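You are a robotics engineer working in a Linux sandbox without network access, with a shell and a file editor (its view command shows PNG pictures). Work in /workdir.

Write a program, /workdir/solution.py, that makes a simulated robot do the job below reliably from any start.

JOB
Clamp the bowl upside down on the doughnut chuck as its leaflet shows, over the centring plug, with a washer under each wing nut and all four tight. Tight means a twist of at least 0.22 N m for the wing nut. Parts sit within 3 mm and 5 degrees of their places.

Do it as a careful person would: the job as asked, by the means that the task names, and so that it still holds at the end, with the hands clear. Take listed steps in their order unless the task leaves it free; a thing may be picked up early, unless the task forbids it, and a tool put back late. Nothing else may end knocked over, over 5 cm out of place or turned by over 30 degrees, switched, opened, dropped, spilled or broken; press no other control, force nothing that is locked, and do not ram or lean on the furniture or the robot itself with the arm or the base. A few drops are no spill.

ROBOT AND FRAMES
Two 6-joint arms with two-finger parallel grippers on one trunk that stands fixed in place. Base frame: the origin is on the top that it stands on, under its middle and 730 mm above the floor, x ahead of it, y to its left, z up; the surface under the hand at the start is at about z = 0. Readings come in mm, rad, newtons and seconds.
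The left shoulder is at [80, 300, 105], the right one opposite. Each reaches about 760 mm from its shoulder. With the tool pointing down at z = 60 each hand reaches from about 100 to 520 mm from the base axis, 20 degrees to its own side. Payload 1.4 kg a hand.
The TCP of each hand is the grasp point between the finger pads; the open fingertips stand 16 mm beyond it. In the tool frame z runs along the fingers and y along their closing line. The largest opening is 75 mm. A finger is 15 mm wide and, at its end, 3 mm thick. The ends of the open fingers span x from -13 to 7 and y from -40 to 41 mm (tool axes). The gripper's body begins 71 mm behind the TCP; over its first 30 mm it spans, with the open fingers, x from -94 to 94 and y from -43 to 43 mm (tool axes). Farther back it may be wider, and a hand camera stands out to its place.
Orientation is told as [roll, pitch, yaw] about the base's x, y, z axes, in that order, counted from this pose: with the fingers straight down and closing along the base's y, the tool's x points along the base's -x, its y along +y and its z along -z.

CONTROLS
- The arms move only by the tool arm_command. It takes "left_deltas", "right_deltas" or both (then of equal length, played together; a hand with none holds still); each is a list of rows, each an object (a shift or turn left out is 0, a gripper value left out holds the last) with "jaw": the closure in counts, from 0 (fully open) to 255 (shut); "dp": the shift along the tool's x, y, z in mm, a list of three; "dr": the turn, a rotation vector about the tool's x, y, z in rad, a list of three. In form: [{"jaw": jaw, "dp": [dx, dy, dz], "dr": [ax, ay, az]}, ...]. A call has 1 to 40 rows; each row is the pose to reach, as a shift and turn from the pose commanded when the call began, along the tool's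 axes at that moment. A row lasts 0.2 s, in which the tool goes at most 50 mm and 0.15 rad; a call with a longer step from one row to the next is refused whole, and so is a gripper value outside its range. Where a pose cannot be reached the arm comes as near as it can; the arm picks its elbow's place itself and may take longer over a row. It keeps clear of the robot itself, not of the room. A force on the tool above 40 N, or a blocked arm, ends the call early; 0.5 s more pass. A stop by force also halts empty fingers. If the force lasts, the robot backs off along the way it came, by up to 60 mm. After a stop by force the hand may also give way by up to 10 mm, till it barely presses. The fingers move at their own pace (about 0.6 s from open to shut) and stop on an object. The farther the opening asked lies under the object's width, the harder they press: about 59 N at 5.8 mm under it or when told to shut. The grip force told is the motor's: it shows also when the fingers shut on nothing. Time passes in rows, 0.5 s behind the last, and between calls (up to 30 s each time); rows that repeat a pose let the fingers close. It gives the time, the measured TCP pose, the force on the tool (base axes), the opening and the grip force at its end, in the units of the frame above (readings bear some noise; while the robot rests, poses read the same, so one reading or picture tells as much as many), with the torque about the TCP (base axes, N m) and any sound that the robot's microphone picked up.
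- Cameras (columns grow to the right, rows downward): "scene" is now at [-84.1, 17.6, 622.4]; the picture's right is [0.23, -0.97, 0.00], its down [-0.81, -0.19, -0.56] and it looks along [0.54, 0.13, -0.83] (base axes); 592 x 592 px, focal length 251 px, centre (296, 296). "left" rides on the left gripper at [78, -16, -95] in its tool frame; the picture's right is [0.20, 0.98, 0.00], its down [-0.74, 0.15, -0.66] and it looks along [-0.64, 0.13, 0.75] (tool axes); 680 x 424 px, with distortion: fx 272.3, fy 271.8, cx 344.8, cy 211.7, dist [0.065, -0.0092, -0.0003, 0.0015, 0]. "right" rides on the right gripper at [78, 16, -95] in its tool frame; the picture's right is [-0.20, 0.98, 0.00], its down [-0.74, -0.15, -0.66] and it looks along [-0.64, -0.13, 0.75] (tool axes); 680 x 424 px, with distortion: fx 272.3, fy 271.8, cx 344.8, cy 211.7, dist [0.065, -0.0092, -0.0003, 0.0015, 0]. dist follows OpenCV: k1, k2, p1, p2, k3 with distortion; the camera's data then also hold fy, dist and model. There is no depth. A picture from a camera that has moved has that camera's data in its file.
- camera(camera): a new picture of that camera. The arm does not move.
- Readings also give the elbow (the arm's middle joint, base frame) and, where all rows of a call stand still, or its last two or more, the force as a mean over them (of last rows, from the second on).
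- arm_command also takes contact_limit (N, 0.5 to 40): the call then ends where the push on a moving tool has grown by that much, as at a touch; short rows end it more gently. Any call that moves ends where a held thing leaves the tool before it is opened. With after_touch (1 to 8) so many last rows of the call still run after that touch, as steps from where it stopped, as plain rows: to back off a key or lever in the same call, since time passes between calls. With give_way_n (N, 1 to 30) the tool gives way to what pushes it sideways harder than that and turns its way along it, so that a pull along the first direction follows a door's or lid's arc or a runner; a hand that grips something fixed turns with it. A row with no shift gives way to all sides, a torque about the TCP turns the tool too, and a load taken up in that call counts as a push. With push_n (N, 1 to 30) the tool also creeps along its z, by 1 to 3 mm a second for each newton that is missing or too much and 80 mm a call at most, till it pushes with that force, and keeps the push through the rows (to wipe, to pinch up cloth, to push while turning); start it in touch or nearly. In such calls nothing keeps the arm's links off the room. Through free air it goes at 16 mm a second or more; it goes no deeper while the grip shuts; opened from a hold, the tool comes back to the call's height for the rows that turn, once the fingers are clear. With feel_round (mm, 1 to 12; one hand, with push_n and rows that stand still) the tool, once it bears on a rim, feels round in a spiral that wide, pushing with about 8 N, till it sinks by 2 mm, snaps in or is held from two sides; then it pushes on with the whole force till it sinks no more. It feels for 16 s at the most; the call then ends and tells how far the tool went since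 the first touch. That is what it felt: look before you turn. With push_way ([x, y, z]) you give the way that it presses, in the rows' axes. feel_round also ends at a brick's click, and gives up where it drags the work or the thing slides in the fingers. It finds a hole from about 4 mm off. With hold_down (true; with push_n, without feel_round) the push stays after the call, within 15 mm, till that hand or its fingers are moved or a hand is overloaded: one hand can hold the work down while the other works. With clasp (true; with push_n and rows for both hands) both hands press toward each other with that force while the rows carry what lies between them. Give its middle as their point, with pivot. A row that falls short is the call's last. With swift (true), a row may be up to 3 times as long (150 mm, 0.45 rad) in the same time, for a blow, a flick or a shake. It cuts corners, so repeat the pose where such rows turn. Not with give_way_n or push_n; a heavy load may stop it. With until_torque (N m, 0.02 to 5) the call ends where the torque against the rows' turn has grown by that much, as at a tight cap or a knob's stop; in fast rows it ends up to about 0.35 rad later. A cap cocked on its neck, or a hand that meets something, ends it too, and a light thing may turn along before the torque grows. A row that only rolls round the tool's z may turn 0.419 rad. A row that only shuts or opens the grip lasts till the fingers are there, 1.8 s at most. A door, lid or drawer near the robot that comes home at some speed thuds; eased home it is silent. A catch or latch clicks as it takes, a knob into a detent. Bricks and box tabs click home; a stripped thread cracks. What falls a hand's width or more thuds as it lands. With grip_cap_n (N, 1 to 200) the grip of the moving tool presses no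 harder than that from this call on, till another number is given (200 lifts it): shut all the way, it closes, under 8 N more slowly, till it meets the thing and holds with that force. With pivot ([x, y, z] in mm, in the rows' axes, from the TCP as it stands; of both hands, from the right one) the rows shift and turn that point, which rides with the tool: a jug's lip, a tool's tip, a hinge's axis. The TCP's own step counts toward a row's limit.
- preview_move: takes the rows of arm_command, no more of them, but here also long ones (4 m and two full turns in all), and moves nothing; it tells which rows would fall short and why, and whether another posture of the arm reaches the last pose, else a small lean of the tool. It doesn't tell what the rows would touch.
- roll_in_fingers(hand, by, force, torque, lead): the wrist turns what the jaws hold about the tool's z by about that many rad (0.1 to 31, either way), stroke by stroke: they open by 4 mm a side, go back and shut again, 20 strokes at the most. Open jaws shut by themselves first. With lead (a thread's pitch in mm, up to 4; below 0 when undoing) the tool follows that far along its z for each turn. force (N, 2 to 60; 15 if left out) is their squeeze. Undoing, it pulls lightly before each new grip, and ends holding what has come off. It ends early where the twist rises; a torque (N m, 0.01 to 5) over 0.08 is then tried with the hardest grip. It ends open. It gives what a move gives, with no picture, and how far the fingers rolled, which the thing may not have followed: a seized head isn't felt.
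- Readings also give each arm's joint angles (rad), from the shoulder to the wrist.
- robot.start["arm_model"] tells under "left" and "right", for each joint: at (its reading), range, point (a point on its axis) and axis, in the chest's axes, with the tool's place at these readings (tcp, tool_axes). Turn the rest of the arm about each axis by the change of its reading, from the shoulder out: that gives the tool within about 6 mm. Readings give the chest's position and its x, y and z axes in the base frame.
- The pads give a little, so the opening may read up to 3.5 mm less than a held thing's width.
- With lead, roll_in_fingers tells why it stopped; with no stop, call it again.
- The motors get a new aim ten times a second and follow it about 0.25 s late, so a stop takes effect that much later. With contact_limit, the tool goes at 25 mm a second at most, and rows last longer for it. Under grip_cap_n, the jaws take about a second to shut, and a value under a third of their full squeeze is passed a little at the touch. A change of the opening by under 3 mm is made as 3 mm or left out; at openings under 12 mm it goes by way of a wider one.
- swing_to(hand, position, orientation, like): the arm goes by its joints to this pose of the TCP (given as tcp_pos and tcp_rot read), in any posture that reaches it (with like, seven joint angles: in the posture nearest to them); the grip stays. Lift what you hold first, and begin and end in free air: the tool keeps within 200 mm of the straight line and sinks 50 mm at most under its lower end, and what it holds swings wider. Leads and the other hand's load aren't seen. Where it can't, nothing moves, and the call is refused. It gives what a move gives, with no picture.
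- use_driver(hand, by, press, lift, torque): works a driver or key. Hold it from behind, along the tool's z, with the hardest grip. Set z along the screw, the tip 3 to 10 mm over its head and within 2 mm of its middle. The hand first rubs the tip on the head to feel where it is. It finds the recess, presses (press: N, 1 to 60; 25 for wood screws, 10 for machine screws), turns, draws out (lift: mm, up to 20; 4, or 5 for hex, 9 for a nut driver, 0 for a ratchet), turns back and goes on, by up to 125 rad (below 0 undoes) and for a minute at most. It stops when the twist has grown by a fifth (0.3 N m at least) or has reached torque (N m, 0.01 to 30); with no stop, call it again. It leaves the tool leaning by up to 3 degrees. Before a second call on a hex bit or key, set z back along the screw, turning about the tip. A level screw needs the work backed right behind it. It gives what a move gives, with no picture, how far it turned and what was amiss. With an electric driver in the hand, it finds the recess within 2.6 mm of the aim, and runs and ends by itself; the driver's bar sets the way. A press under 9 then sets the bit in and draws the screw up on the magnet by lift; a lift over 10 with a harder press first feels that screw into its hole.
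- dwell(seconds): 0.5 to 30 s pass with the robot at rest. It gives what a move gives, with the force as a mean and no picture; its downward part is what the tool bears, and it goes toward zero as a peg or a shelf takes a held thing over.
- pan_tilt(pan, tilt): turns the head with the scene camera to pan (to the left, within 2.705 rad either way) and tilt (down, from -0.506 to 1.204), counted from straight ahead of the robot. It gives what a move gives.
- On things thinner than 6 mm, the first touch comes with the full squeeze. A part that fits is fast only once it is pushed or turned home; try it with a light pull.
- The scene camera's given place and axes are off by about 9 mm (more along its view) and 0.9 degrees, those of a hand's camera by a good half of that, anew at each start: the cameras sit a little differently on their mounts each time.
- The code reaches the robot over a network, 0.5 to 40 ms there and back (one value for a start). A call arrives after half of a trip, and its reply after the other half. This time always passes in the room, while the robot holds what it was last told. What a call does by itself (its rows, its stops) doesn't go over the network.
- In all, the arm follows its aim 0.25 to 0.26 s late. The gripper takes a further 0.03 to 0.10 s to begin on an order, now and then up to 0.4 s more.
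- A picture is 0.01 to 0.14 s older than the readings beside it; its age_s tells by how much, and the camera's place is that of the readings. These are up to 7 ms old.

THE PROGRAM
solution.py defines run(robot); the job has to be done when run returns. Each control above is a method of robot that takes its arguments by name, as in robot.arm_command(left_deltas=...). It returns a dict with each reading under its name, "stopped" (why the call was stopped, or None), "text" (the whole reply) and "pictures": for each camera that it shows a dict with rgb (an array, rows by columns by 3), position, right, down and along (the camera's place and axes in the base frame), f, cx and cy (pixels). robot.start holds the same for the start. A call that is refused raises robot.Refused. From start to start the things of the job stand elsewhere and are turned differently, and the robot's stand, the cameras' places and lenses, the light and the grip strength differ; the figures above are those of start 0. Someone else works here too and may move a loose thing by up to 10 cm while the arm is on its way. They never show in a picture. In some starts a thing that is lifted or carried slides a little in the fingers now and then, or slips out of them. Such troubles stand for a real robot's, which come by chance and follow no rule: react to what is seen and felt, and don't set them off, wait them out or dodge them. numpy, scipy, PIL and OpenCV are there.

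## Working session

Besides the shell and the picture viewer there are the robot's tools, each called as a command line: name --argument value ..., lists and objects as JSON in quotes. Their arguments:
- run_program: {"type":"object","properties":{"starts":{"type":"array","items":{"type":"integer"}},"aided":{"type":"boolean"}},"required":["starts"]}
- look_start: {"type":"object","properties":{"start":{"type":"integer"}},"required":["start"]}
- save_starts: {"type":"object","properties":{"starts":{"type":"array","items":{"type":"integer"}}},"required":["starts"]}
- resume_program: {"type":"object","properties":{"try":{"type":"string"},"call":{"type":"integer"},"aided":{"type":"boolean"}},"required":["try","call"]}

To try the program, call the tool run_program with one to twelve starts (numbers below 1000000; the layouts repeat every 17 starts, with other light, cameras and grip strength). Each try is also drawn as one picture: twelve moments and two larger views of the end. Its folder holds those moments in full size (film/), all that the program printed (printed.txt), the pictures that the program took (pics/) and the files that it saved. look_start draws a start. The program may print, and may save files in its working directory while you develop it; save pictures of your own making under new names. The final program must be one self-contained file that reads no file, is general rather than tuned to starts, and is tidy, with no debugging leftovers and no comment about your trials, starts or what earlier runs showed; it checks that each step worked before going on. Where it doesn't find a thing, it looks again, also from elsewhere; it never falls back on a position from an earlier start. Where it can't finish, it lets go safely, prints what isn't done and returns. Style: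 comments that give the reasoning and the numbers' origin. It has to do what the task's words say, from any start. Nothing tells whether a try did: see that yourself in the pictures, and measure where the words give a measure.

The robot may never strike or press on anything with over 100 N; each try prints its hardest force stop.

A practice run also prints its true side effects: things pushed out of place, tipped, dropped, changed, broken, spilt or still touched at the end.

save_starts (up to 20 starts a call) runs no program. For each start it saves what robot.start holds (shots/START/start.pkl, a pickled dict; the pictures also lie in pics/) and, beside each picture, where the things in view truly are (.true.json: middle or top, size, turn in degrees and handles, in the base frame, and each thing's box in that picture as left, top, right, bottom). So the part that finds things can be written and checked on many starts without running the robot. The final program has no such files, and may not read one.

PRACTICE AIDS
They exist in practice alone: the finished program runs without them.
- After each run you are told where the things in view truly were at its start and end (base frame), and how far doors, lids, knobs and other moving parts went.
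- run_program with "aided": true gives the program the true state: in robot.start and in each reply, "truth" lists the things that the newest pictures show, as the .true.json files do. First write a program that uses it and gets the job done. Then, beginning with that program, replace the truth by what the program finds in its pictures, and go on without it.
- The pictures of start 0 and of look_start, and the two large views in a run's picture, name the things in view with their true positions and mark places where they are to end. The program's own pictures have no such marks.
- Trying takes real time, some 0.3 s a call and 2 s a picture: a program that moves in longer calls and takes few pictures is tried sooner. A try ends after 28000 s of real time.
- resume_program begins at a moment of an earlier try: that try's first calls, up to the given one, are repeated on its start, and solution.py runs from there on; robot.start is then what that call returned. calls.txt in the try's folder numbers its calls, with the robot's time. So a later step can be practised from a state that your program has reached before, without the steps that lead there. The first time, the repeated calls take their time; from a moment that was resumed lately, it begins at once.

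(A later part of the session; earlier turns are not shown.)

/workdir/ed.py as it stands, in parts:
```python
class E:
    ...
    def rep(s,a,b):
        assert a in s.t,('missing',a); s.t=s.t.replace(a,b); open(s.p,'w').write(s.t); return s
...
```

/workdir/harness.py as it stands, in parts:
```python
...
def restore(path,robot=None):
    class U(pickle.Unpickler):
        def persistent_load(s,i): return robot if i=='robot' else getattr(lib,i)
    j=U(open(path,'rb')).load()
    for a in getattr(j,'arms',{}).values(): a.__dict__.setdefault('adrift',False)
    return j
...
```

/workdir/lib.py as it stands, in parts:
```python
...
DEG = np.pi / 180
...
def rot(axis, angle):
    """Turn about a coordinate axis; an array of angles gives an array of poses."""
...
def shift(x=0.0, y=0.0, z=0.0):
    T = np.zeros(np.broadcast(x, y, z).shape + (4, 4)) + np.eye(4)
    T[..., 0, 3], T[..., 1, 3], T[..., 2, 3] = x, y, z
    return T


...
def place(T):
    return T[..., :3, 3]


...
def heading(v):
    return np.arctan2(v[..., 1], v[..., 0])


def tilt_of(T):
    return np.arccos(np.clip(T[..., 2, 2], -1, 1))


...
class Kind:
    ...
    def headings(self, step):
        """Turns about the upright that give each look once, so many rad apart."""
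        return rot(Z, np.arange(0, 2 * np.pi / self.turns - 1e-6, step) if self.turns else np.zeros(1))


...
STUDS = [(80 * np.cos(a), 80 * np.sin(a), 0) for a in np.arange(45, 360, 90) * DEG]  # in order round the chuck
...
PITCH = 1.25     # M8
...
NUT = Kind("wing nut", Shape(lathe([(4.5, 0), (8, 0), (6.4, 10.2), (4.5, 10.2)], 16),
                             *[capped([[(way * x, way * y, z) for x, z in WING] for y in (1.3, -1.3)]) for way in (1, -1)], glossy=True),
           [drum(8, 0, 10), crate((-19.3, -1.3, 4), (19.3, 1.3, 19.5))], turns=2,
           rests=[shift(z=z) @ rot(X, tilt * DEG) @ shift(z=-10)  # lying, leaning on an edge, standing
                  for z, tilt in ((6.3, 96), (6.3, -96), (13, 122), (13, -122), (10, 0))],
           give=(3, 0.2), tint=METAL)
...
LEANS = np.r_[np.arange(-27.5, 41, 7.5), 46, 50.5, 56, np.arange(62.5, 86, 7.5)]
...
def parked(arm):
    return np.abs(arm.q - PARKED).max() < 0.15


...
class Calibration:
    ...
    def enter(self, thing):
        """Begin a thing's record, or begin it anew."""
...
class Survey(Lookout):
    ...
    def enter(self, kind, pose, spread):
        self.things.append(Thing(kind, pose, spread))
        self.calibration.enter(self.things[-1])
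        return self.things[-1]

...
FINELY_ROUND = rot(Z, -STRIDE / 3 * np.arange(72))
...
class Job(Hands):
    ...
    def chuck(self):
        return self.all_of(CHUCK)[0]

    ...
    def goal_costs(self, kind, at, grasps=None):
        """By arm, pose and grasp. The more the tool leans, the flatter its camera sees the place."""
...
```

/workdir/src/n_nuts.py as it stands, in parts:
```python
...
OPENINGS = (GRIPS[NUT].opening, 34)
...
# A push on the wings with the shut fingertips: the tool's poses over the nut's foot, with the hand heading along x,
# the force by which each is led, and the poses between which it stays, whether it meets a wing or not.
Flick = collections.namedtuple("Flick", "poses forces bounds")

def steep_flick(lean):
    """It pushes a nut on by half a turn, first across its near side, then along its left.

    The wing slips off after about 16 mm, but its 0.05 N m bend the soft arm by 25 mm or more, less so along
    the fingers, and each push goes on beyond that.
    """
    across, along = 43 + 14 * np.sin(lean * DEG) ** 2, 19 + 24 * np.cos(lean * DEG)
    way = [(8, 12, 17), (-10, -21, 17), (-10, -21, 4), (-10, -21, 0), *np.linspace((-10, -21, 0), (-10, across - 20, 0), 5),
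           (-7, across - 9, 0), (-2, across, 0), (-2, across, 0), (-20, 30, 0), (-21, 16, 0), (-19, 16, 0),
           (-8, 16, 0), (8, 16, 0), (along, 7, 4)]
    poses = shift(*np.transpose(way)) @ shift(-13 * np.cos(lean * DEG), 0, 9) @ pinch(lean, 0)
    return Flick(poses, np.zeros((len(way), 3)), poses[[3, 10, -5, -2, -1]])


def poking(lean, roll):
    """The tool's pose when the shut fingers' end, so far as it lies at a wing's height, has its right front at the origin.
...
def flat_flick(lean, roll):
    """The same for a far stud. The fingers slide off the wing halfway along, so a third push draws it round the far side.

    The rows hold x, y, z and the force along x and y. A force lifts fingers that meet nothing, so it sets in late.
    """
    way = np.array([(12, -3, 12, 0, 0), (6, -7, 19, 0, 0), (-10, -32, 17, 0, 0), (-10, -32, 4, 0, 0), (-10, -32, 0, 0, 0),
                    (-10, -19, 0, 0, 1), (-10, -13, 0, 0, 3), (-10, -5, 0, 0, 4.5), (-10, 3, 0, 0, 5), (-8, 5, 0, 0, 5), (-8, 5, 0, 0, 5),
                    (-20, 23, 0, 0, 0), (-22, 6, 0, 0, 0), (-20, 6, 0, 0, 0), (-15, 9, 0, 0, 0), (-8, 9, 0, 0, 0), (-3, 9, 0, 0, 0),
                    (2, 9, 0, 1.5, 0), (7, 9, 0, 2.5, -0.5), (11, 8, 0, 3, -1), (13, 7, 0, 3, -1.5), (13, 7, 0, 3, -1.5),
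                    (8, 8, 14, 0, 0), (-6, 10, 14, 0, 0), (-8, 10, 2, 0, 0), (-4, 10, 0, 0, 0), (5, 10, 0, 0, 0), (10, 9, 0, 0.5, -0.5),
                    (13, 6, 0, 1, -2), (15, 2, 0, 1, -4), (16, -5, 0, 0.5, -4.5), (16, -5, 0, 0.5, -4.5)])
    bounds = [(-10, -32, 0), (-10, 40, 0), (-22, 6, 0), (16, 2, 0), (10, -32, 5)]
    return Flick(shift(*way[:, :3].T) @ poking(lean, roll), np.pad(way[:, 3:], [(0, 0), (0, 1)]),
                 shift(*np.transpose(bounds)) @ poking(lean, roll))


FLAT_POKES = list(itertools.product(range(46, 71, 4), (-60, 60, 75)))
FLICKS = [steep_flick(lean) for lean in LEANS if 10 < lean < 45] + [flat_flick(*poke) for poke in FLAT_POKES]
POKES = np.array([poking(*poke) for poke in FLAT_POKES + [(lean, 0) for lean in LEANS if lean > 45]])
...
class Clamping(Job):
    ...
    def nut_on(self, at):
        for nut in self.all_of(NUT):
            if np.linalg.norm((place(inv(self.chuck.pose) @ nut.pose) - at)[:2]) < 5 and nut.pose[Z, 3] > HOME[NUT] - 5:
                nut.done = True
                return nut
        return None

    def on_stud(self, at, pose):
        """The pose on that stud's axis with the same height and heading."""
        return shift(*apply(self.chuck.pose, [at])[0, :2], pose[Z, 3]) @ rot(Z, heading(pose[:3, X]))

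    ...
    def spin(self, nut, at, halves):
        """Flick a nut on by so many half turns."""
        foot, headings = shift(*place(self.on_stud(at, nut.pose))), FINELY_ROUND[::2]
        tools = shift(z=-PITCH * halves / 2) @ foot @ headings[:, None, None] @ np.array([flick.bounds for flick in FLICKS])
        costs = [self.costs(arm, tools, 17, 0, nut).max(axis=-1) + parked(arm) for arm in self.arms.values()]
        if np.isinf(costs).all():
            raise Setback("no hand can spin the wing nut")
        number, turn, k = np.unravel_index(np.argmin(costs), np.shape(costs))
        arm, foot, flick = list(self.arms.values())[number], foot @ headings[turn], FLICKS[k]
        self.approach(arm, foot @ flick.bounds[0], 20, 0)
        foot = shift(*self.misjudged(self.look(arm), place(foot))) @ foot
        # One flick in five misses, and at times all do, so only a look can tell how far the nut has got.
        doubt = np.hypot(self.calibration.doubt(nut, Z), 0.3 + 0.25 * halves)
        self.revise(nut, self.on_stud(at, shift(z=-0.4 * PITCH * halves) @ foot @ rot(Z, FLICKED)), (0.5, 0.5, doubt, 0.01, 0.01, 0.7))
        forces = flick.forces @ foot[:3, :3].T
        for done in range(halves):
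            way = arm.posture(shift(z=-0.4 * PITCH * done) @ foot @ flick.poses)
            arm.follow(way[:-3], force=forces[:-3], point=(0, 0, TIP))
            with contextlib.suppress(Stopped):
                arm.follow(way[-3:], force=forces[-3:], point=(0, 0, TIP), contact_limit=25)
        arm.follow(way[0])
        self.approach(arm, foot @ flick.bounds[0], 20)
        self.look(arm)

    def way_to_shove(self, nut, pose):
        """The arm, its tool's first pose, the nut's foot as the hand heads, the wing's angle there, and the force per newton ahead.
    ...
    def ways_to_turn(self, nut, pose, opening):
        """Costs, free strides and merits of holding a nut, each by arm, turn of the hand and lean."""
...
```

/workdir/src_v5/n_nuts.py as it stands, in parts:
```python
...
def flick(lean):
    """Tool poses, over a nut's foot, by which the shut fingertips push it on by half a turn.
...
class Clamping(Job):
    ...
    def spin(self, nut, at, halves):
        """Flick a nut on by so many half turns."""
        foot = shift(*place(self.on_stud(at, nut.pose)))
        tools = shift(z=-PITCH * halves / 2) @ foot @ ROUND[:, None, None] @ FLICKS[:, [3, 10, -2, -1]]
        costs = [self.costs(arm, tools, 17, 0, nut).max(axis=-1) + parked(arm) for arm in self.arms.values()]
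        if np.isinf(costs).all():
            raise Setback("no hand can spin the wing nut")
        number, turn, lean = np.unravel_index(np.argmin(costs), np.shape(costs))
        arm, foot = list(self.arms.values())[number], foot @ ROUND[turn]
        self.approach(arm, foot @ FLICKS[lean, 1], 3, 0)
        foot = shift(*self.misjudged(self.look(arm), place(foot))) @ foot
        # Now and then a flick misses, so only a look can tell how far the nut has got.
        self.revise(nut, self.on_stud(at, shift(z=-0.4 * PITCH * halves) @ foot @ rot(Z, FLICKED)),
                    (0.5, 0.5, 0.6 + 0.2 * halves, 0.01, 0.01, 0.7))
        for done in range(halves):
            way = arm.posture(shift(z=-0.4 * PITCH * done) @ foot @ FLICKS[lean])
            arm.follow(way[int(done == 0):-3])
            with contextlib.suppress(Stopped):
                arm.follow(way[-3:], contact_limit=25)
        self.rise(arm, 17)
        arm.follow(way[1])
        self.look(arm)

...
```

```bash
cd /workdir; cat src/l_hands.py src/m_job.py
```

```text
# ---------------------------------------------------------------- taking and putting

PRESS = 4.5  # what a part is pressed down with: enough to rule over the joints' friction


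class Hands(Planner):
    """Takes things up and puts them down, by what the hand's own camera shows just before."""

    def local(self, shot, thing):
        """A thing's pose as the arm will meet it: the arm's remaining error is the same for this picture."""
        if thing not in shot.fits:
            return thing.pose
        pose = self.camera(shot) @ shot.fits[thing].pose
        return pose @ rot(Z, heading((inv(pose) @ thing.pose)[:3, X])) if thing.kind is RING else pose

    def approach(self, arm, tool, rise, opening=None):
        self.travel(arm, arm.posture(shift(z=rise) @ tool), opening)

    def rise(self, arm, height):
        """Straight up, and where the wrist runs out of travel, leaning."""
        q = arm.posture(between(arm.pose, shift(z=height) @ arm.pose, 4))
        q = q[np.isfinite(q).all(axis=1)]
        if len(q):
            arm.follow(q)

    def holding(self, arm):
        return arm.held is not None and abs(arm.width - arm.held_width) < 0.25 * arm.held_width

    def check_hold(self, arm):
        if not self.holding(arm):
            raise Setback(f"the {arm.held.name} has slipped from the fingers")

    def hover(self, arm, thing, grasp, rise, opening):
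        """Bring the hand over a thing that may have been nudged. Returns the thing, entered anew, and the last picture."""
        thing = self.renew(thing)
        # The ring's holes show only from above.
        if thing.kind is RING and not self.check(thing):
            raise Setback("the ring is not where it was")
        for last in (False, True):
            self.approach(arm, thing.pose @ grasp, rise, opening)
            shot = self.look(arm)
            if last or (thing in shot.fits and self.calibration.doubt(thing, X, Y) < 1.5):
                return thing, shot
            # It is gone, or dim from this side, or seen too flat. A look from above tells.
            if not self.check(thing, len(thing.sights) + 1):
                raise Setback(f"the {thing.kind.name} is not where it was")

    def push(self, leg):
        """Push a thing along the bench, with the fingertips sliding lightly on what is below them."""
        arm, kind, way = leg.arm, leg.thing.kind, unit(leg.move)
        back = shift(*-RUN_UP * way)
        thing, shot = self.hover(arm, leg.thing, inv(leg.thing.pose) @ back @ leg.thing.pose @ leg.start, 20, 0)
        (start, end), tips = self.local(shot, thing) @ [leg.start, leg.end], (0, 0, TIP)
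        arm.glide(shift(z=4) @ back @ start)
        arm.settle(shift(z=4) @ back @ start, tips, within=1.5, height=2, angle=0.05, tries=6)
        arm.follow(arm.posture(back @ start), force=-0.5 * UP, point=tips)
        # The arm gives by up to 10 mm a newton, so it has to lead by all that friction can ask for.
        force = (0.5 + 12 * GRIPS[kind].mass) * way - 0.5 * UP
        arm.follow(arm.posture(between(back @ start, end, int(np.linalg.norm(leg.move) / 4))), force=force, point=tips)
        self.things.remove(thing)
        self.rise(arm, 20)
        self.check(self.enter(kind, shift(*leg.move) @ thing.pose, kind.spread(12, 0.8)), 2)

    def rake(self, leg):
        """Take the ring, draw a thing nearer with it, and put the ring down again."""
        arm = self.fetch(RING, self.ways_to_rake(leg)[1].min(axis=1))
        self.look_in_hand(arm)
        poses, costs = self.ways_to_rake(leg, inv(arm.hold)[None])
        if np.isinf(costs[self.number(arm)]).all():
            raise Setback("the ring lies badly in the fingers")
        pose, thing, way = poses[np.argmin(costs[self.number(arm)])], self.all_of(leg.kind)[0], unit(leg.move)
        self.approach(arm, pose @ inv(arm.hold), RISE)
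        self.check_hold(arm)
        self.look_in_hand(arm)
        start = pose @ inv(arm.hold)
        edge = apply(inv(start), [place(pose) - RING_EDGE[X] * unit(UP - pose[Z, Z] * pose[:3, Z])])[0]
        arm.glide(start, stride=5)
        arm.settle(start, edge, within=2.5, height=2, angle=0.05, tries=6)
        end = shift(*leg.move + RAKE_RUN_UP * way) @ start
        arm.follow(arm.posture(between(start, end, int(np.linalg.norm(place(end - start)) / 4))),
                   force=5 * GRIPS[leg.kind].mass * way, point=edge)
        self.things.remove(thing)
        thing = self.enter(leg.kind, shift(*leg.move) @ thing.pose, leg.kind.spread(12, 0))
        arm.glide(shift(*-6 * way) @ end)
        self.rise(arm, RISE)
        self.set_aside(arm)
        self.check(thing, 2)

    def pick(self, leg):
        arm, kind = leg.arm, leg.thing.kind
        thing, shot = self.hover(arm, leg.thing, leg.take @ leg.grasp, RISE, leg.opening)
        pose = self.local(shot, thing) @ leg.take
        tool = pose @ leg.grasp
        tips = (0, 0, TIP)
        arm.glide(shift(z=12) @ tool)
        arm.settle(shift(z=12) @ tool, tips, within=1.0, tries=5)
        # Fingers that have to come that near the bench are set on it: the joints are soft enough for that.
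        lowest = apply(tool, [(x, 0, TIP) for x in (-FINGER_EDGE, FINGER_EDGE)])[:, Z].min() - self.floor_under(thing.middle)
        arm.glide(shift(z=-lowest - 2) @ tool if lowest < 2 else tool, stride=4)
        if lowest >= 2:
            arm.settle(tool, tips, within=1.5, height=0.9, angle=0.03, tries=3)
        arm.shut(GRIPS[kind].squeeze)
        self.things.remove(thing)
        # The pads centre the thing and square it; where it lies along them stays as it was.
        arm.held, arm.hold, arm.held_width = kind, inv(leg.grasp), arm.width
        arm.hold[[X, Z], 3] = (inv(arm.pose) @ pose)[[X, Z], 3]
        if abs(arm.width - leg.width) > 3.5:
            arm.open(leg.opening)
            self.rise(arm, RISE)
            self.make_sure(kind, pose)
            raise Setback(f"the fingers closed to {arm.held_width:.0f} mm on the {kind.name}")
        self.rise(arm, RISE)
        self.check_hold(arm)

    def make_sure(self, kind, pose):
        """Enter a thing that should be near a pose, and make sure of it."""
        thing = self.enter(kind, pose, kind.spread(3, 0.15) * [1, 1, 3, 3, 3, 1])
        return thing if self.check(thing) else None

    def look_in_hand(self, arm):
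        """Take a picture, and find in it how the held thing lies in the fingers; it may have slid."""
        shot = self.look(arm)
        tool, hand = inv(shot.eye.on_tool(arm.errors)), shot.robot[0]
        # It can swivel about the line between the pads, and slide along them.
        lever = np.eye(6)
        lever[:3, 3:] = np.cross(np.eye(3), place(arm.hold) - (0, 0, 10)).T
        root = turned(tool) @ lever * [1.2, 0.4, 1.2, 0.025, 0.05, 0.025]
        fits = [shot.view.locate(arm.held, [tool @ arm.hold], wide ** 2 * root @ root.T, [hand], self.rng, tries)
                for wide, tries in ((1, 2), (3, 6))]
        if None not in fits:
            fit = fits[1] if fits[1].support > fits[0].support + 0.06 else fits[0]
            if fit.support > 0.3:
                arm.hold = inv(tool) @ fit.pose
        return shot

    def let_go(self, arm, opening, rise=RISE):
        arm.open(opening)
        self.rise(arm, rise)

    def set_down(self, arm, pose):
        """Rest the held thing on the bench."""
        kind = arm.held
        self.approach(arm, pose @ inv(arm.hold), RISE)
        self.check_hold(arm)
        self.look_in_hand(arm)
        tool = pose @ inv(arm.hold)
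        arm.glide(shift(z=6) @ tool)
        arm.glide(shift(z=-2) @ tool, stride=3)
        pose = arm.pose @ arm.hold
        self.let_go(arm, min(arm.width + 15, OPEN))
        # It settles in the nearest of its ways to rest.
        rests = kind.rests[:2] + kind.rests[-1:] if kind is NUT else [np.eye(4)]
        rest = max(rests, key=lambda rest: rest[Z, :3] @ pose[Z, :3])
        pose = shift(*place(pose)[:2]) @ rot(Z, heading(pose[:3, X])) @ shift(*place(rest) * [-1, -1, 0]) @ rest
        thing = self.enter(kind, pose, (3, 3, 0.5, 0.03, 0.03, 0.15) if kind is NUT else kind.spread(3, 0.1))
        self.look(arm)
        self.check(thing, 2 if kind is NUT else 1)

    def set_aside(self, arm):
        """Put down a thing that lies badly in the fingers, as nearly upright as they can."""
        kind = arm.held
        tools = pointing(STRIDE * np.arange(24)[:, None], np.arange(-35, 66, 2.5) * DEG).reshape(-1, 4, 4)
        poses = lowered(kind, tools @ arm.hold)
        poses[:, :2, 3] = 0
        poses[:, Z, 3] += np.maximum(3 - apply(poses @ inv(arm.hold), FINGER_BALLS[:, :3])[..., Z].min(axis=1), 0)
        poses = np.concatenate([shift(*spot) @ poses for spot in self.free_spots(kind, 12)] or [poses[:0]])
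        costs = self.costs(arm, poses @ inv(arm.hold), RISE, arm.width + 15) + (kind is not NUT) * 30 * tilt_of(poses)
        if np.isinf(costs).all():
            raise Setback(f"no room to put the {kind.name} down")
        self.set_down(arm, poses[np.argmin(costs)])

    def fetch(self, kind, goal_costs):
        """Get a thing of this kind into the hand that can bring it to its place, and return that arm."""
        for _ in range(7):
            self.take_stock()
            leg = self.plan([thing for thing in self.all_of(kind) if not thing.done], goal_costs)
            if not isinstance(leg, Leg):
                (self.push if isinstance(leg, Push) else self.rake)(leg)
                continue
            self.pick(leg)
            if leg.put is None:
                return leg.arm
            self.set_down(leg.arm, leg.put)
        raise Setback(f"the {kind.name} does not come to rest as it should")


# ---------------------------------------------------------------- the job

# Heights of a part's underside over the bench: where it would first touch if it were off its place,
# and where it is let go. The ring is let go early, because the inner finger would meet the bowl.
TOUCH = {PLUG: 58.5, BOWL: 57.0, RING: STUD_TOP, WASHER: STUD_TOP, NUT: STUD_TOP}
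RELEASE = {PLUG: CHUCK_TOP - 1, BOWL: CHUCK_TOP - 1, RING: RING_SEAT + 6, WASHER: RING_SEAT + RING_THICKNESS + 5, NUT: STUD_TOP - 3}
HOME = {PLUG: CHUCK_TOP, BOWL: CHUCK_TOP, RING: RING_SEAT, WASHER: RING_SEAT + RING_THICKNESS,
        NUT: RING_SEAT + RING_THICKNESS + WASHER_THICKNESS - 0.8}  # the cork gives a little
OVER_STUDS = STUD_TOP + 16
# How wide a part is rubbed about in one round after the other, from its start to its end. At 1 the aim
# circles by 2.5 mm and pushes sideways as hard as down, which takes the part some 3 mm round its place.
RUBS = [(0.2, 0.7), (0.7, 1.2), (1.2, 1.5), (1.5, 0.5), (0.5, 0.3)]


class Job(Hands):
    @property
    def chuck(self):
        return self.all_of(CHUCK)[0]

    def goal(self, kind, at):
        """The stop over the chuck's middle or over one of its studs."""
        poses = self.chuck.pose @ shift(at[X], at[Y], RELEASE[kind]) @ (FINELY_ROUND if kind is NUT else alike(kind))
        # A far stud asks for more lean than the bench allows where the washer is taken; its hole has play for that.
        tilts = np.repeat([0, 6, 12] if kind is WASHER else [0], len(poses)) * DEG
        return Stop(np.resize(poses, (len(tilts), 4, 4)) @ rot(Y, -tilts), OVER_STUDS - RELEASE[kind], 30 * tilts)

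    def goal_costs(self, kind, at, grasps=None):
        """By arm, pose and grasp. The more the tool leans, the flatter its camera sees the place."""
        lean = np.pi - tilt_of(GRIPS[kind].grasps if grasps is None else grasps)
        costs = self.table(kind, self.goal(kind, at), grasps) + (0.2 if kind in (PLUG, BOWL) else 0.8) * (lean / 0.52) ** 3
        if kind is NUT:
            # The thread takes a nut the more surely the farther it can be turned there, and seldom under 20 degrees.
            strides = free_strides(costs) / 3
            costs = np.where(strides >= 1, costs + 0.4 * (12 - strides) + 10 / (strides + 2) + 8 * np.maximum(2.5 - strides, 0), np.inf)
        return costs

    def take(self, kind, at):
        """Get a part into the hand that can bring it to its place, and return that arm."""
        return self.fetch(kind, self.goal_costs(kind, at).min(axis=1))

    def misjudged(self, shot, point):
        """How far off its true place the arm that took this picture will meet a point near the chuck."""
        anchor = next((thing for thing in self.all_of(RING) if thing.done), self.chuck)
        return apply(self.local(shot, anchor) @ inv(anchor.pose), [point])[0] - point

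    def aim(self, arm, at):
        """Bring the held part to just over its place, turned to suit how it is seen to lie in the fingers.

        Returns that place at the bench's height, as the arm will meet it.
        """
        kind, chosen = arm.held, None
        for _ in range(4):
            costs = self.goal_costs(kind, at, inv(arm.hold)[None])[self.number(arm), :, 0]
            if np.isinf(costs).all():
                raise Setback(f"the {kind.name} lies badly in the fingers")
            if chosen is not None and costs[chosen] < costs.min() + 3:
                break
            chosen, goal = np.argmin(costs), self.goal(kind, at)
            self.approach(arm, goal.poses[chosen] @ inv(arm.hold), goal.rise)
            self.check_hold(arm)
            shot = self.look_in_hand(arm)
        else:
            raise Setback(f"the {kind.name} keeps sliding in the fingers")
        pose = self.goal(kind, at).poses[chosen]
        target = shift(*self.misjudged(shot, place(pose)) - RELEASE[kind] * UP) @ pose
        above = shift(z=TOUCH[kind] + 4) @ target @ inv(arm.hold)
        arm.glide(above)
        arm.settle(above, place(arm.hold), within=0.7, tries=8)
        return target

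    def height(self, arm, target):
        return place(arm.pose @ arm.hold - target)[Z]

    def lower(self, arm, target, height):
        arm.glide(shift(z=height) @ target @ inv(arm.hold), stride=3)

    def rub(self, arm, target, widths):
        """Press the held part on what holds it up and circle with it, so that a hole finds its stud and does not jam."""
        phase, width = 0.95 * np.arange(20), np.linspace(*widths, 20)
        way = rot(Z, phase)[:, :3, X] * width[:, None]
        poses = shift(*(2.5 * way + (self.height(arm, target) - 1) * UP).T) @ target @ rot(Z, 0.03 * width * np.sin(1.7 * phase))
        arm.follow(arm.posture(poses @ inv(arm.hold)), force=PRESS * (0.8 * way - UP), point=place(arm.hold))

    def work_on(self, arm, target):
        """Bring the held part down over its stud or studs; tells whether it went."""
        kind = arm.held
        # The wrist gives more than its readings tell, so a part that is held up may seem some mm lower.
        through = 0.4 * TOUCH[kind] + 0.6 * RELEASE[kind]
        self.lower(arm, target, TOUCH[kind] - 6)
        for widths in RUBS:
            if self.height(arm, target) > through:
                self.rub(arm, target, widths)
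        went = self.height(arm, target) <= through
        self.lower(arm, target, RELEASE[kind] - 1 if went else TOUCH[kind] + 14)
        return went

    def sits(self, kind, at):
        """Is a part of this kind down in that place? Then it is done: the pin, the plug and the studs leave it no play.

        A part that has not gone on stands some mm higher, or askew. It cannot be lower than its place.
        """
        for thing in self.all_of(kind):
            off = place(inv(self.chuck.pose) @ thing.pose) - at - HOME[kind] * UP
            if np.linalg.norm(off[:2]) < 3.5 and -10 < off[Z] < (2.5 if kind is BOWL else 5) and tilt_of(thing.pose) < 5 * DEG:
                thing.done = True
                return True
        return False

    def look_in_place(self, kind, at):
        """A part that has gone missing may have got to its place all the same, or part of the way down."""
        if self.missing(kind) > 0:
            way, tilt = (TOUCH[kind] - HOME[kind]) / 3, 0.01 if kind is NUT else 0.05
            thing = self.enter(kind, self.chuck.pose @ shift(at[X], at[Y], HOME[kind] + way),
                               (3, 3, way, tilt, tilt, 0.9 if kind is NUT else 1e-3))
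            if self.check(thing, 2) and len(thing.sights) < 2:
                self.things.remove(thing)

    def seat(self, kind, at=(0, 0, 0)):
        self.look_in_place(kind, at)
        self.take_stock()
        if self.sits(kind, at):
            return
        arm = self.take(kind, at)
        if not any(self.work_on(arm, self.aim(arm, at)) for _ in range(3)):
            raise Setback(f"the {kind.name} does not go on")
        self.let_go(arm, arm.width + (7 if kind is RING else 12), OVER_STUDS - RELEASE[kind] + 5)
        thing = self.enter(kind, self.chuck.pose @ shift(at[X], at[Y], HOME[kind]), (2, 2, 3, 0.03, 0.03, 0.01 if kind.turns else 1e-3))
        self.look(arm)
        if not any(self.check(thing, sights) and self.sits(kind, at) for sights in (2, 4)):
            raise Setback(f"the {kind.name} is not in its place")


def free_strides(costs):
    """For each heading of a nut (the second axis, which goes once round), by how many it can go on, half a turn at most."""
    return np.cumprod([np.roll(np.isfinite(costs), -k, axis=1) for k in range(costs.shape[1] // 2 + 1)], axis=0).sum(axis=0) - 1
```

```bash
cd /workdir; cp -r src src_v7; cat > /tmp/e.py <<'EOF'
from ed import E
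e=E('src/n_nuts.py')
e.rep('''# the force by which each is led, and the poses between which it stays, whether it meets a wing or not.
Flick = collections.namedtuple("Flick", "poses forces bounds")''','''# the force by which each is led, the poses between which it stays, whether it meets a wing or not, and a cost.
Flick = collections.namedtuple("Flick", "poses forces bounds cost")''')
e.rep('''    the fingers, and each push goes on beyond that.
    """''','''    the fingers, and each push goes on beyond that. The more the hand leans, the more often it misses.
    """''')
e.rep('''poses[[3, 10, -5, -2, -1]])''','''poses[[3, 10, -5, -2, -1]], 0.5 * max(lean - 35, 0))''')
e.rep('''                 shift(*np.transpose(bounds)) @ poking(lean, roll))''','''                 shift(*np.transpose(bounds)) @ poking(lean, roll), 0)''')
e.rep('''if 10 < lean < 45]''','''if 10 < lean < 75]''')
e.rep('''        foot, headings = shift(*place(self.on_stud(at, nut.pose))), FINELY_ROUND[::2]
        tools = shift(z=-PITCH * halves / 2) @ foot @ headings[:, None, None] @ np.array([flick.bounds for flick in FLICKS])
        costs = [self.costs(arm, tools, 17, 0, nut).max(axis=-1) + parked(arm) for arm in self.arms.values()]
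''','''        foot = shift(*place(self.on_stud(at, nut.pose)))
        tools = shift(z=-PITCH * halves / 2) @ foot @ FINELY_ROUND[:, None, None] @ np.array([flick.bounds for flick in FLICKS])
        costs = [self.costs(arm, tools, 17, 0, nut).max(axis=-1) + [flick.cost for flick in FLICKS] + parked(arm)
                 for arm in self.arms.values()]
''')
e.rep('foot @ headings[turn], FLICKS[k]','foot @ FINELY_ROUND[turn], FLICKS[k]')
EOF
python3 /tmp/e.py 2>&1 || PYTHONPATH=. python3 /tmp/e.py; python3 build.py; cat > t69.py <<'EOF'
from harness import *
import time,sys
j=restore(sys.argv[1]); C=j.chuck.pose
for a in j.arms.values(): a.unlucky=[]
names=[('steep',l) for l in LEANS if 10<l<75]+FLAT_POKES
print([j.goal_costs(NUT,at).min().round(1) for at in STUDS])
for at in STUDS:
    if j.nut_on(at) is None: j.enter(NUT,C@shift(at[0],at[1],94)@rot(Z,.7),(1,1,1,.1,.1,.1))
    j.nut_on(at).pose[2,3]=94
for k,at in enumerate(STUDS):
    nut=j.nut_on(at); foot=shift(*place(j.on_stud(at,nut.pose))[:2],94); H=FINELY_ROUND; t=time.time()
    tools=foot@H[:,None,None]@np.array([f.bounds for f in FLICKS]); c=np.array([j.costs(a,tools,17,0,nut).max(-1)+[f.cost for f in FLICKS] for a in j.arms.values()])
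    a,h,f=np.unravel_index(c.argmin(),c.shape); print(k,place(foot).round(),'flick options',np.isfinite(c).sum(),a,-5*h%360,names[f],c.min().round(1),round(time.time()-t,1))
    if str(k) in sys.argv[2]:
      for yaw in range(0,180,15):
        pose=foot@rot(Z,yaw*DEG); nut.pose=pose; t=time.time(); w=[]
        for o in OPENINGS:
            _,st,m=j.ways_to_turn(nut,pose,o); n,tu,le=np.unravel_index(m.argmax(),m.shape); w.append(f'{m.max():.1f} arm{n} turn{tu} lean{LEANS[le]} strides{st[n,tu,le]}' if m.max()>-np.inf else None)
        try: arm,start,f,wing,force=j.way_to_shove(nut,pose); s=f'{arm.side} head {heading(f[:3,0])/DEG:.0f} lean {180-tilt_of(start)/DEG:.0f} wing {wing/DEG:.0f} F {(force@f[:3,:3]).round(2)}'
        except Setback: s=None
        print('  ',yaw,w,s)
EOF
python3 t69.py runs/071_start56/st/fail.pkl 0123; python3 t69.py runs/063_start49/st/0758.pkl x
```

```text
[np.float64(21.7), np.float64(1.2), np.float64(1.0), np.float64(1.0)]
0 [ 150. -330.   94.] flick options 9 0 255 ('steep', np.float64(56.0)) 18.0 0.3
   0 [None, None] left head -100 lean 50 wing 100 F [ 1.    0.08 -0.28]
   15 [None, None] left head -85 lean 54 wing 100 F [ 1.   -0.06 -0.29]
   30 [None, None] left head -85 lean 58 wing 115 F [ 1.   -0.06 -0.27]
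   45 [None, None] left head -85 lean 58 wing 130 F [ 1.   -0.06 -0.27]
   60 [None, None] left head -85 lean 58 wing 145 F [ 1.   -0.07 -0.27]
   75 [None, '-6.6 arm0 turn19 lean70.0 strides1'] None
   90 [None, '-7.1 arm0 turn19 lean62.5 strides1'] None
   105 [None, '-15.1 arm0 turn20 lean62.5 strides1'] None
   120 [None, None] left head -130 lean 70 wing 70 F [ 1.    0.42 -0.18]
   135 [None, None] left head -115 lean 62 wing 70 F [ 1.    0.22 -0.18]
   150 [None, None] left head -115 lean 62 wing 85 F [ 1.    0.22 -0.18]
   165 [None, None] left head -115 lean 62 wing 100 F [ 1.    0.22 -0.18]
1 [ 149. -443.   94.] flick options 57 1 280 ('steep', np.float64(17.5)) 0.4 0.3
   0 ['6.6 arm1 turn7 lean10.0 strides7', '6.6 arm1 turn7 lean10.0 strides7'] right head -110 lean 50 wing 110 F [ 1.    0.   -0.68]
   15 ['7.5 arm1 turn7 lean10.0 strides8', '7.5 arm1 turn7 lean10.0 strides8'] right head -85 lean 51 wing 100 F [ 1.    0.06 -0.74]
   30 ['8.3 arm1 turn7 lean10.0 strides9', '8.3 arm1 turn7 lean10.0 strides9'] right head -45 lean 50 wing 75 F [ 1.    0.15 -0.6 ]
   45 ['0.3 arm1 turn8 lean10.0 strides9', '0.3 arm1 turn8 lean10.0 strides9'] right head -45 lean 50 wing 90 F [ 1.    0.15 -0.6 ]
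   60 ['-1.7 arm1 turn9 lean10.0 strides9', None] right head -40 lean 46 wing 100 F [ 1.    0.14 -0.67]
   75 ['-7.4 arm1 turn12 lean10.0 strides7', None] right head -45 lean 46 wing 120 F [ 1.    0.17 -0.67]
   90 ['0.6 arm1 turn19 lean10.0 strides1', '0.5 arm1 turn19 lean10.0 strides1'] right head -15 lean 46 wing 105 F [ 1.   -0.1  -0.85]
   105 ['1.6 arm1 turn19 lean10.0 strides2', '1.6 arm1 turn19 lean10.0 strides2'] right head -20 lean 46 wing 125 F [ 1.   -0.09 -0.84]
   120 ['2.7 arm1 turn19 lean10.0 strides3', '2.6 arm1 turn19 lean10.0 strides3'] right head -25 lean 46 wing 145 F [ 1.   -0.07 -0.83]
   135 ['3.7 arm1 turn19 lean10.0 strides4', '3.6 arm1 turn19 lean10.0 strides4'] right head -115 lean 46 wing 70 F [ 1.    0.   -0.73]
   150 ['4.7 arm1 turn19 lean10.0 strides5', '4.6 arm1 turn19 lean10.0 strides5'] right head -110 lean 50 wing 80 F [ 1.    0.   -0.68]
   165 ['5.6 arm1 turn19 lean10.0 strides6', '5.6 arm1 turn19 lean10.0 strides6'] right head -110 lean 50 wing 95 F [ 1.    0.   -0.68]
2 [ 262. -443.   94.] flick options 369 1 325 ('steep', np.float64(17.5)) 0.4 0.4
   0 ['8.7 arm1 turn7 lean2.5 strides9', '8.6 arm1 turn7 lean2.5 strides9'] right head -90 lean 58 wing 90 F [ 1.    0.07 -0.49]
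   15 ['9.7 arm1 turn7 lean2.5 strides10', '9.6 arm1 turn7 lean2.5 strides10'] right head -85 lean 58 wing 100 F [ 1.    0.07 -0.47]
   30 ['10.6 arm1 turn7 lean2.5 strides11', '10.6 arm1 turn7 lean2.5 strides11'] right head -70 lean 50 wing 100 F [ 1.   -0.02 -0.55]
   45 ['11.6 arm1 turn7 lean2.5 strides12', '11.6 arm1 turn7 lean2.5 strides12'] right head -50 lean 58 wing 95 F [ 1.   -0.11 -0.46]
   60 ['11.6 arm1 turn7 lean2.5 strides12', '11.6 arm1 turn7 lean2.5 strides12'] right head -40 lean 58 wing 100 F [ 1.   -0.17 -0.48]
   75 ['11.5 arm1 turn7 lean2.5 strides12', '11.5 arm1 turn7 lean2.5 strides12'] right head -25 lean 62 wing 100 F [ 1.    0.15 -0.47]
   90 ['11.4 arm1 turn7 lean2.5 strides12', '11.4 arm1 turn7 lean2.5 strides12'] right head -10 lean 58 wing 100 F [ 1.    0.09 -0.47]
   105 ['4.2 arm1 turn19 lean-5.0 strides5', '4.2 arm1 turn19 lean-5.0 strides5'] right head 5 lean 54 wing 100 F [ 1.    0.01 -0.54]
   120 ['4.6 arm1 turn19 lean2.5 strides5', '4.6 arm1 turn19 lean2.5 strides5'] right head 20 lean 66 wing 100 F [ 1.   -0.07 -0.44]
   135 ['5.7 arm1 turn19 lean2.5 strides6', '5.6 arm1 turn19 lean2.5 strides6'] right head 30 lean 66 wing 105 F [ 1.   -0.03 -0.46]
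   150 ['6.7 arm1 turn19 lean2.5 strides7', '6.6 arm1 turn19 lean2.5 strides7'] right head 25 lean 66 wing 125 F [ 1.   -0.05 -0.45]
   165 ['7.7 arm1 turn19 lean2.5 strides8', '7.6 arm1 turn19 lean2.5 strides8'] right head -90 lean 58 wing 75 F [ 1.    0.07 -0.49]
3 [ 263. -330.   94.] flick options 400 1 355 ('steep', np.float64(17.5)) 0.4 0.4
   0 ['5.6 arm1 turn7 lean2.5 strides6', '5.6 arm1 turn7 lean2.5 strides6'] left head -100 lean 62 wing 100 F [ 1.    0.19 -0.18]
   15 ['6.7 arm1 turn7 lean2.5 strides7', '6.6 arm1 turn7 lean2.5 strides7'] left head -85 lean 54 wing 100 F [ 1.    0.04 -0.26]
   30 ['7.6 arm1 turn7 lean2.5 strides8', '7.6 arm1 turn7 lean2.5 strides8'] left head -70 lean 46 wing 100 F [ 1.    0.06 -0.3 ]
   45 ['8.6 arm1 turn7 lean2.5 strides9', '8.6 arm1 turn7 lean2.5 strides9'] left head -55 lean 54 wing 100 F [ 1.   -0.09 -0.25]
   60 ['9.6 arm1 turn7 lean2.5 strides10', '9.6 arm1 turn7 lean2.5 strides10'] left head -45 lean 58 wing 105 F [ 1.   -0.18 -0.21]
   75 ['10.6 arm1 turn7 lean2.5 strides11', '10.5 arm1 turn7 lean2.5 strides11'] left head -45 lean 58 wing 120 F [ 1.   -0.18 -0.21]
   90 ['11.5 arm1 turn7 lean2.5 strides12', '11.5 arm1 turn7 lean2.5 strides12'] left head -45 lean 58 wing 135 F [ 1.   -0.19 -0.21]
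   105 ['11.3 arm1 turn7 lean2.5 strides12', '11.3 arm1 turn7 lean2.5 strides12'] right head 5 lean 58 wing 100 F [ 1.    0.15 -0.5 ]
   120 ['3.3 arm1 turn19 lean-5.0 strides4', '3.3 arm1 turn19 lean-5.0 strides4'] right head 15 lean 54 wing 105 F [ 1.    0.1  -0.53]
   135 ['4.1 arm1 turn19 lean-5.0 strides5', '4.1 arm1 turn19 lean-5.0 strides5'] right head 10 lean 58 wing 125 F [ 1.    0.12 -0.46]
   150 ['3.6 arm1 turn19 lean2.5 strides4', '3.6 arm1 turn19 lean2.5 strides4'] left head -100 lean 62 wing 70 F [ 1.    0.19 -0.18]
   165 ['4.6 arm1 turn19 lean2.5 strides5', '4.6 arm1 turn19 lean2.5 strides5'] left head -100 lean 62 wing 85 F [ 1.    0.19 -0.18]
[np.float64(7.1), np.float64(9.4), np.float64(25.0), np.float64(20.8)]
0 [580. 111.  94.] flick options 599 0 345 (46, -60) 1.4 0.4
1 [580.  -2.  94.] flick options 789 1 45 (46, -60) 1.4 0.4
2 [693.  -3.  94.] flick options 32 0 325 (58, 75) 2.4 0.2
3 [693. 110.  94.] flick options 73 0 335 (50, 75) 1.7 0.2
```

```bash
cd /workdir; grep -aE "reach |drive|SETBACK|shove " runs/071_start51/log.txt | awk '{$1=$1};1' | cut -c1-120 | tail -110
```

```text
174 SETBACK the plug lies badly in the fingers
190 SETBACK the left arm stopped short (stopped in row 8 (left hand): the held thing left the tool; th
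896 reach right turn 19 lean 70.0
897 SETBACK the fingers closed to 2 mm on the wing nut
913 reach right turn 19 lean 77.5
924 drive 0 60 False z 94.3 yaw -164 seen 1 None
929 reach right turn 12 lean 70.0
934 SETBACK the fingers have slipped off the wing nut
943 reach right turn 9 lean 85.0
952 drive 2 60 False z 94.0 yaw 52 seen 0 None
958 reach right turn 7 lean 62.5
968 drive 1 75 False z 94.6 yaw -20 seen 1 None
974 reach left turn 7 lean 70.0
981 drive 3 15 False z 93.9 yaw -38 seen 0 None
985 reach left turn 19 lean 56.0
992 drive 0 3 True z 94.1 yaw -168 seen 0 None
999 reach right turn 7 lean 70.0
1007 drive 2 7 True z 94.0 yaw 50 seen 0 None
1012 reach left turn 7 lean 62.5
1020 drive 1 45 False z 94.4 yaw -65 seen 0 None
1020 MARK shove robot 2390s
1039 SETBACK the left arm stopped short (stopped in row 1 (left hand): the force on the tool passed its
1042 shove 3 55 False yaw -44 -> -100 seen 0 None
1042 drive 3 55 False z 94.2 yaw -100 seen 0 None
1047 reach left turn 19 lean 56.0
1054 drive 0 3 True z 93.8 yaw -178 seen 1 None
1054 MARK shove robot 2425s
1067 shove 2 26 False yaw 47 -> 21 seen 0 None
1067 drive 2 26 False z 93.8 yaw 21 seen 0 None
1071 reach right turn 20 lean 70.0
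1072 SETBACK the fingers closed to 2 mm on the wing nut
1081 reach left turn 7 lean 85.0
1082 SETBACK the fingers closed to 2 mm on the wing nut
1089 reach left turn 7 lean 62.5
1094 SETBACK the fingers have slipped off the wing nut
1104 reach left turn 7 lean 62.5
1111 drive 1 15 False z 94.5 yaw -68 seen 1 None
1111 MARK shove robot 2521s
1128 shove 3 38 False yaw -95 -> -133 seen 0 None
1128 drive 3 38 False z 93.9 yaw -133 seen 0 None
1133 reach left turn 19 lean 50.5
1139 drive 0 -1 True z 93.8 yaw -170 seen 1 None
1139 MARK shove robot 2552s
1156 shove 2 113 False yaw 23 -> -91 seen 0 None
1156 drive 2 113 False z 93.7 yaw -91 seen 0 None
1162 reach right turn 19 lean 85.0
1189 drive 1 130 True z 94.1 yaw 162 seen 0 None
1194 reach left turn 0 lean 77.5
1198 SETBACK the fingers have slipped off the wing nut
1207 reach left turn 0 lean 70.0
1213 drive 3 -1 True z 94.0 yaw -122 seen 1 None
1216 reach left turn 19 lean 46.0
1224 drive 0 7 True z 93.8 yaw -178 seen 0 None
1231 reach right turn 20 lean 77.5
1240 drive 2 30 True z 94.6 yaw -123 seen 1 None
1245 reach left turn 19 lean 62.5
1252 drive 1 3 True z 93.9 yaw 161 seen 1 None
1256 reach left turn 0 lean 77.5
1263 drive 3 3 True z 94.0 yaw -127 seen 1 None
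1271 reach left turn 19 lean 56.0
1277 drive 0 -1 True z 94.1 yaw -173 seen 1 None
```

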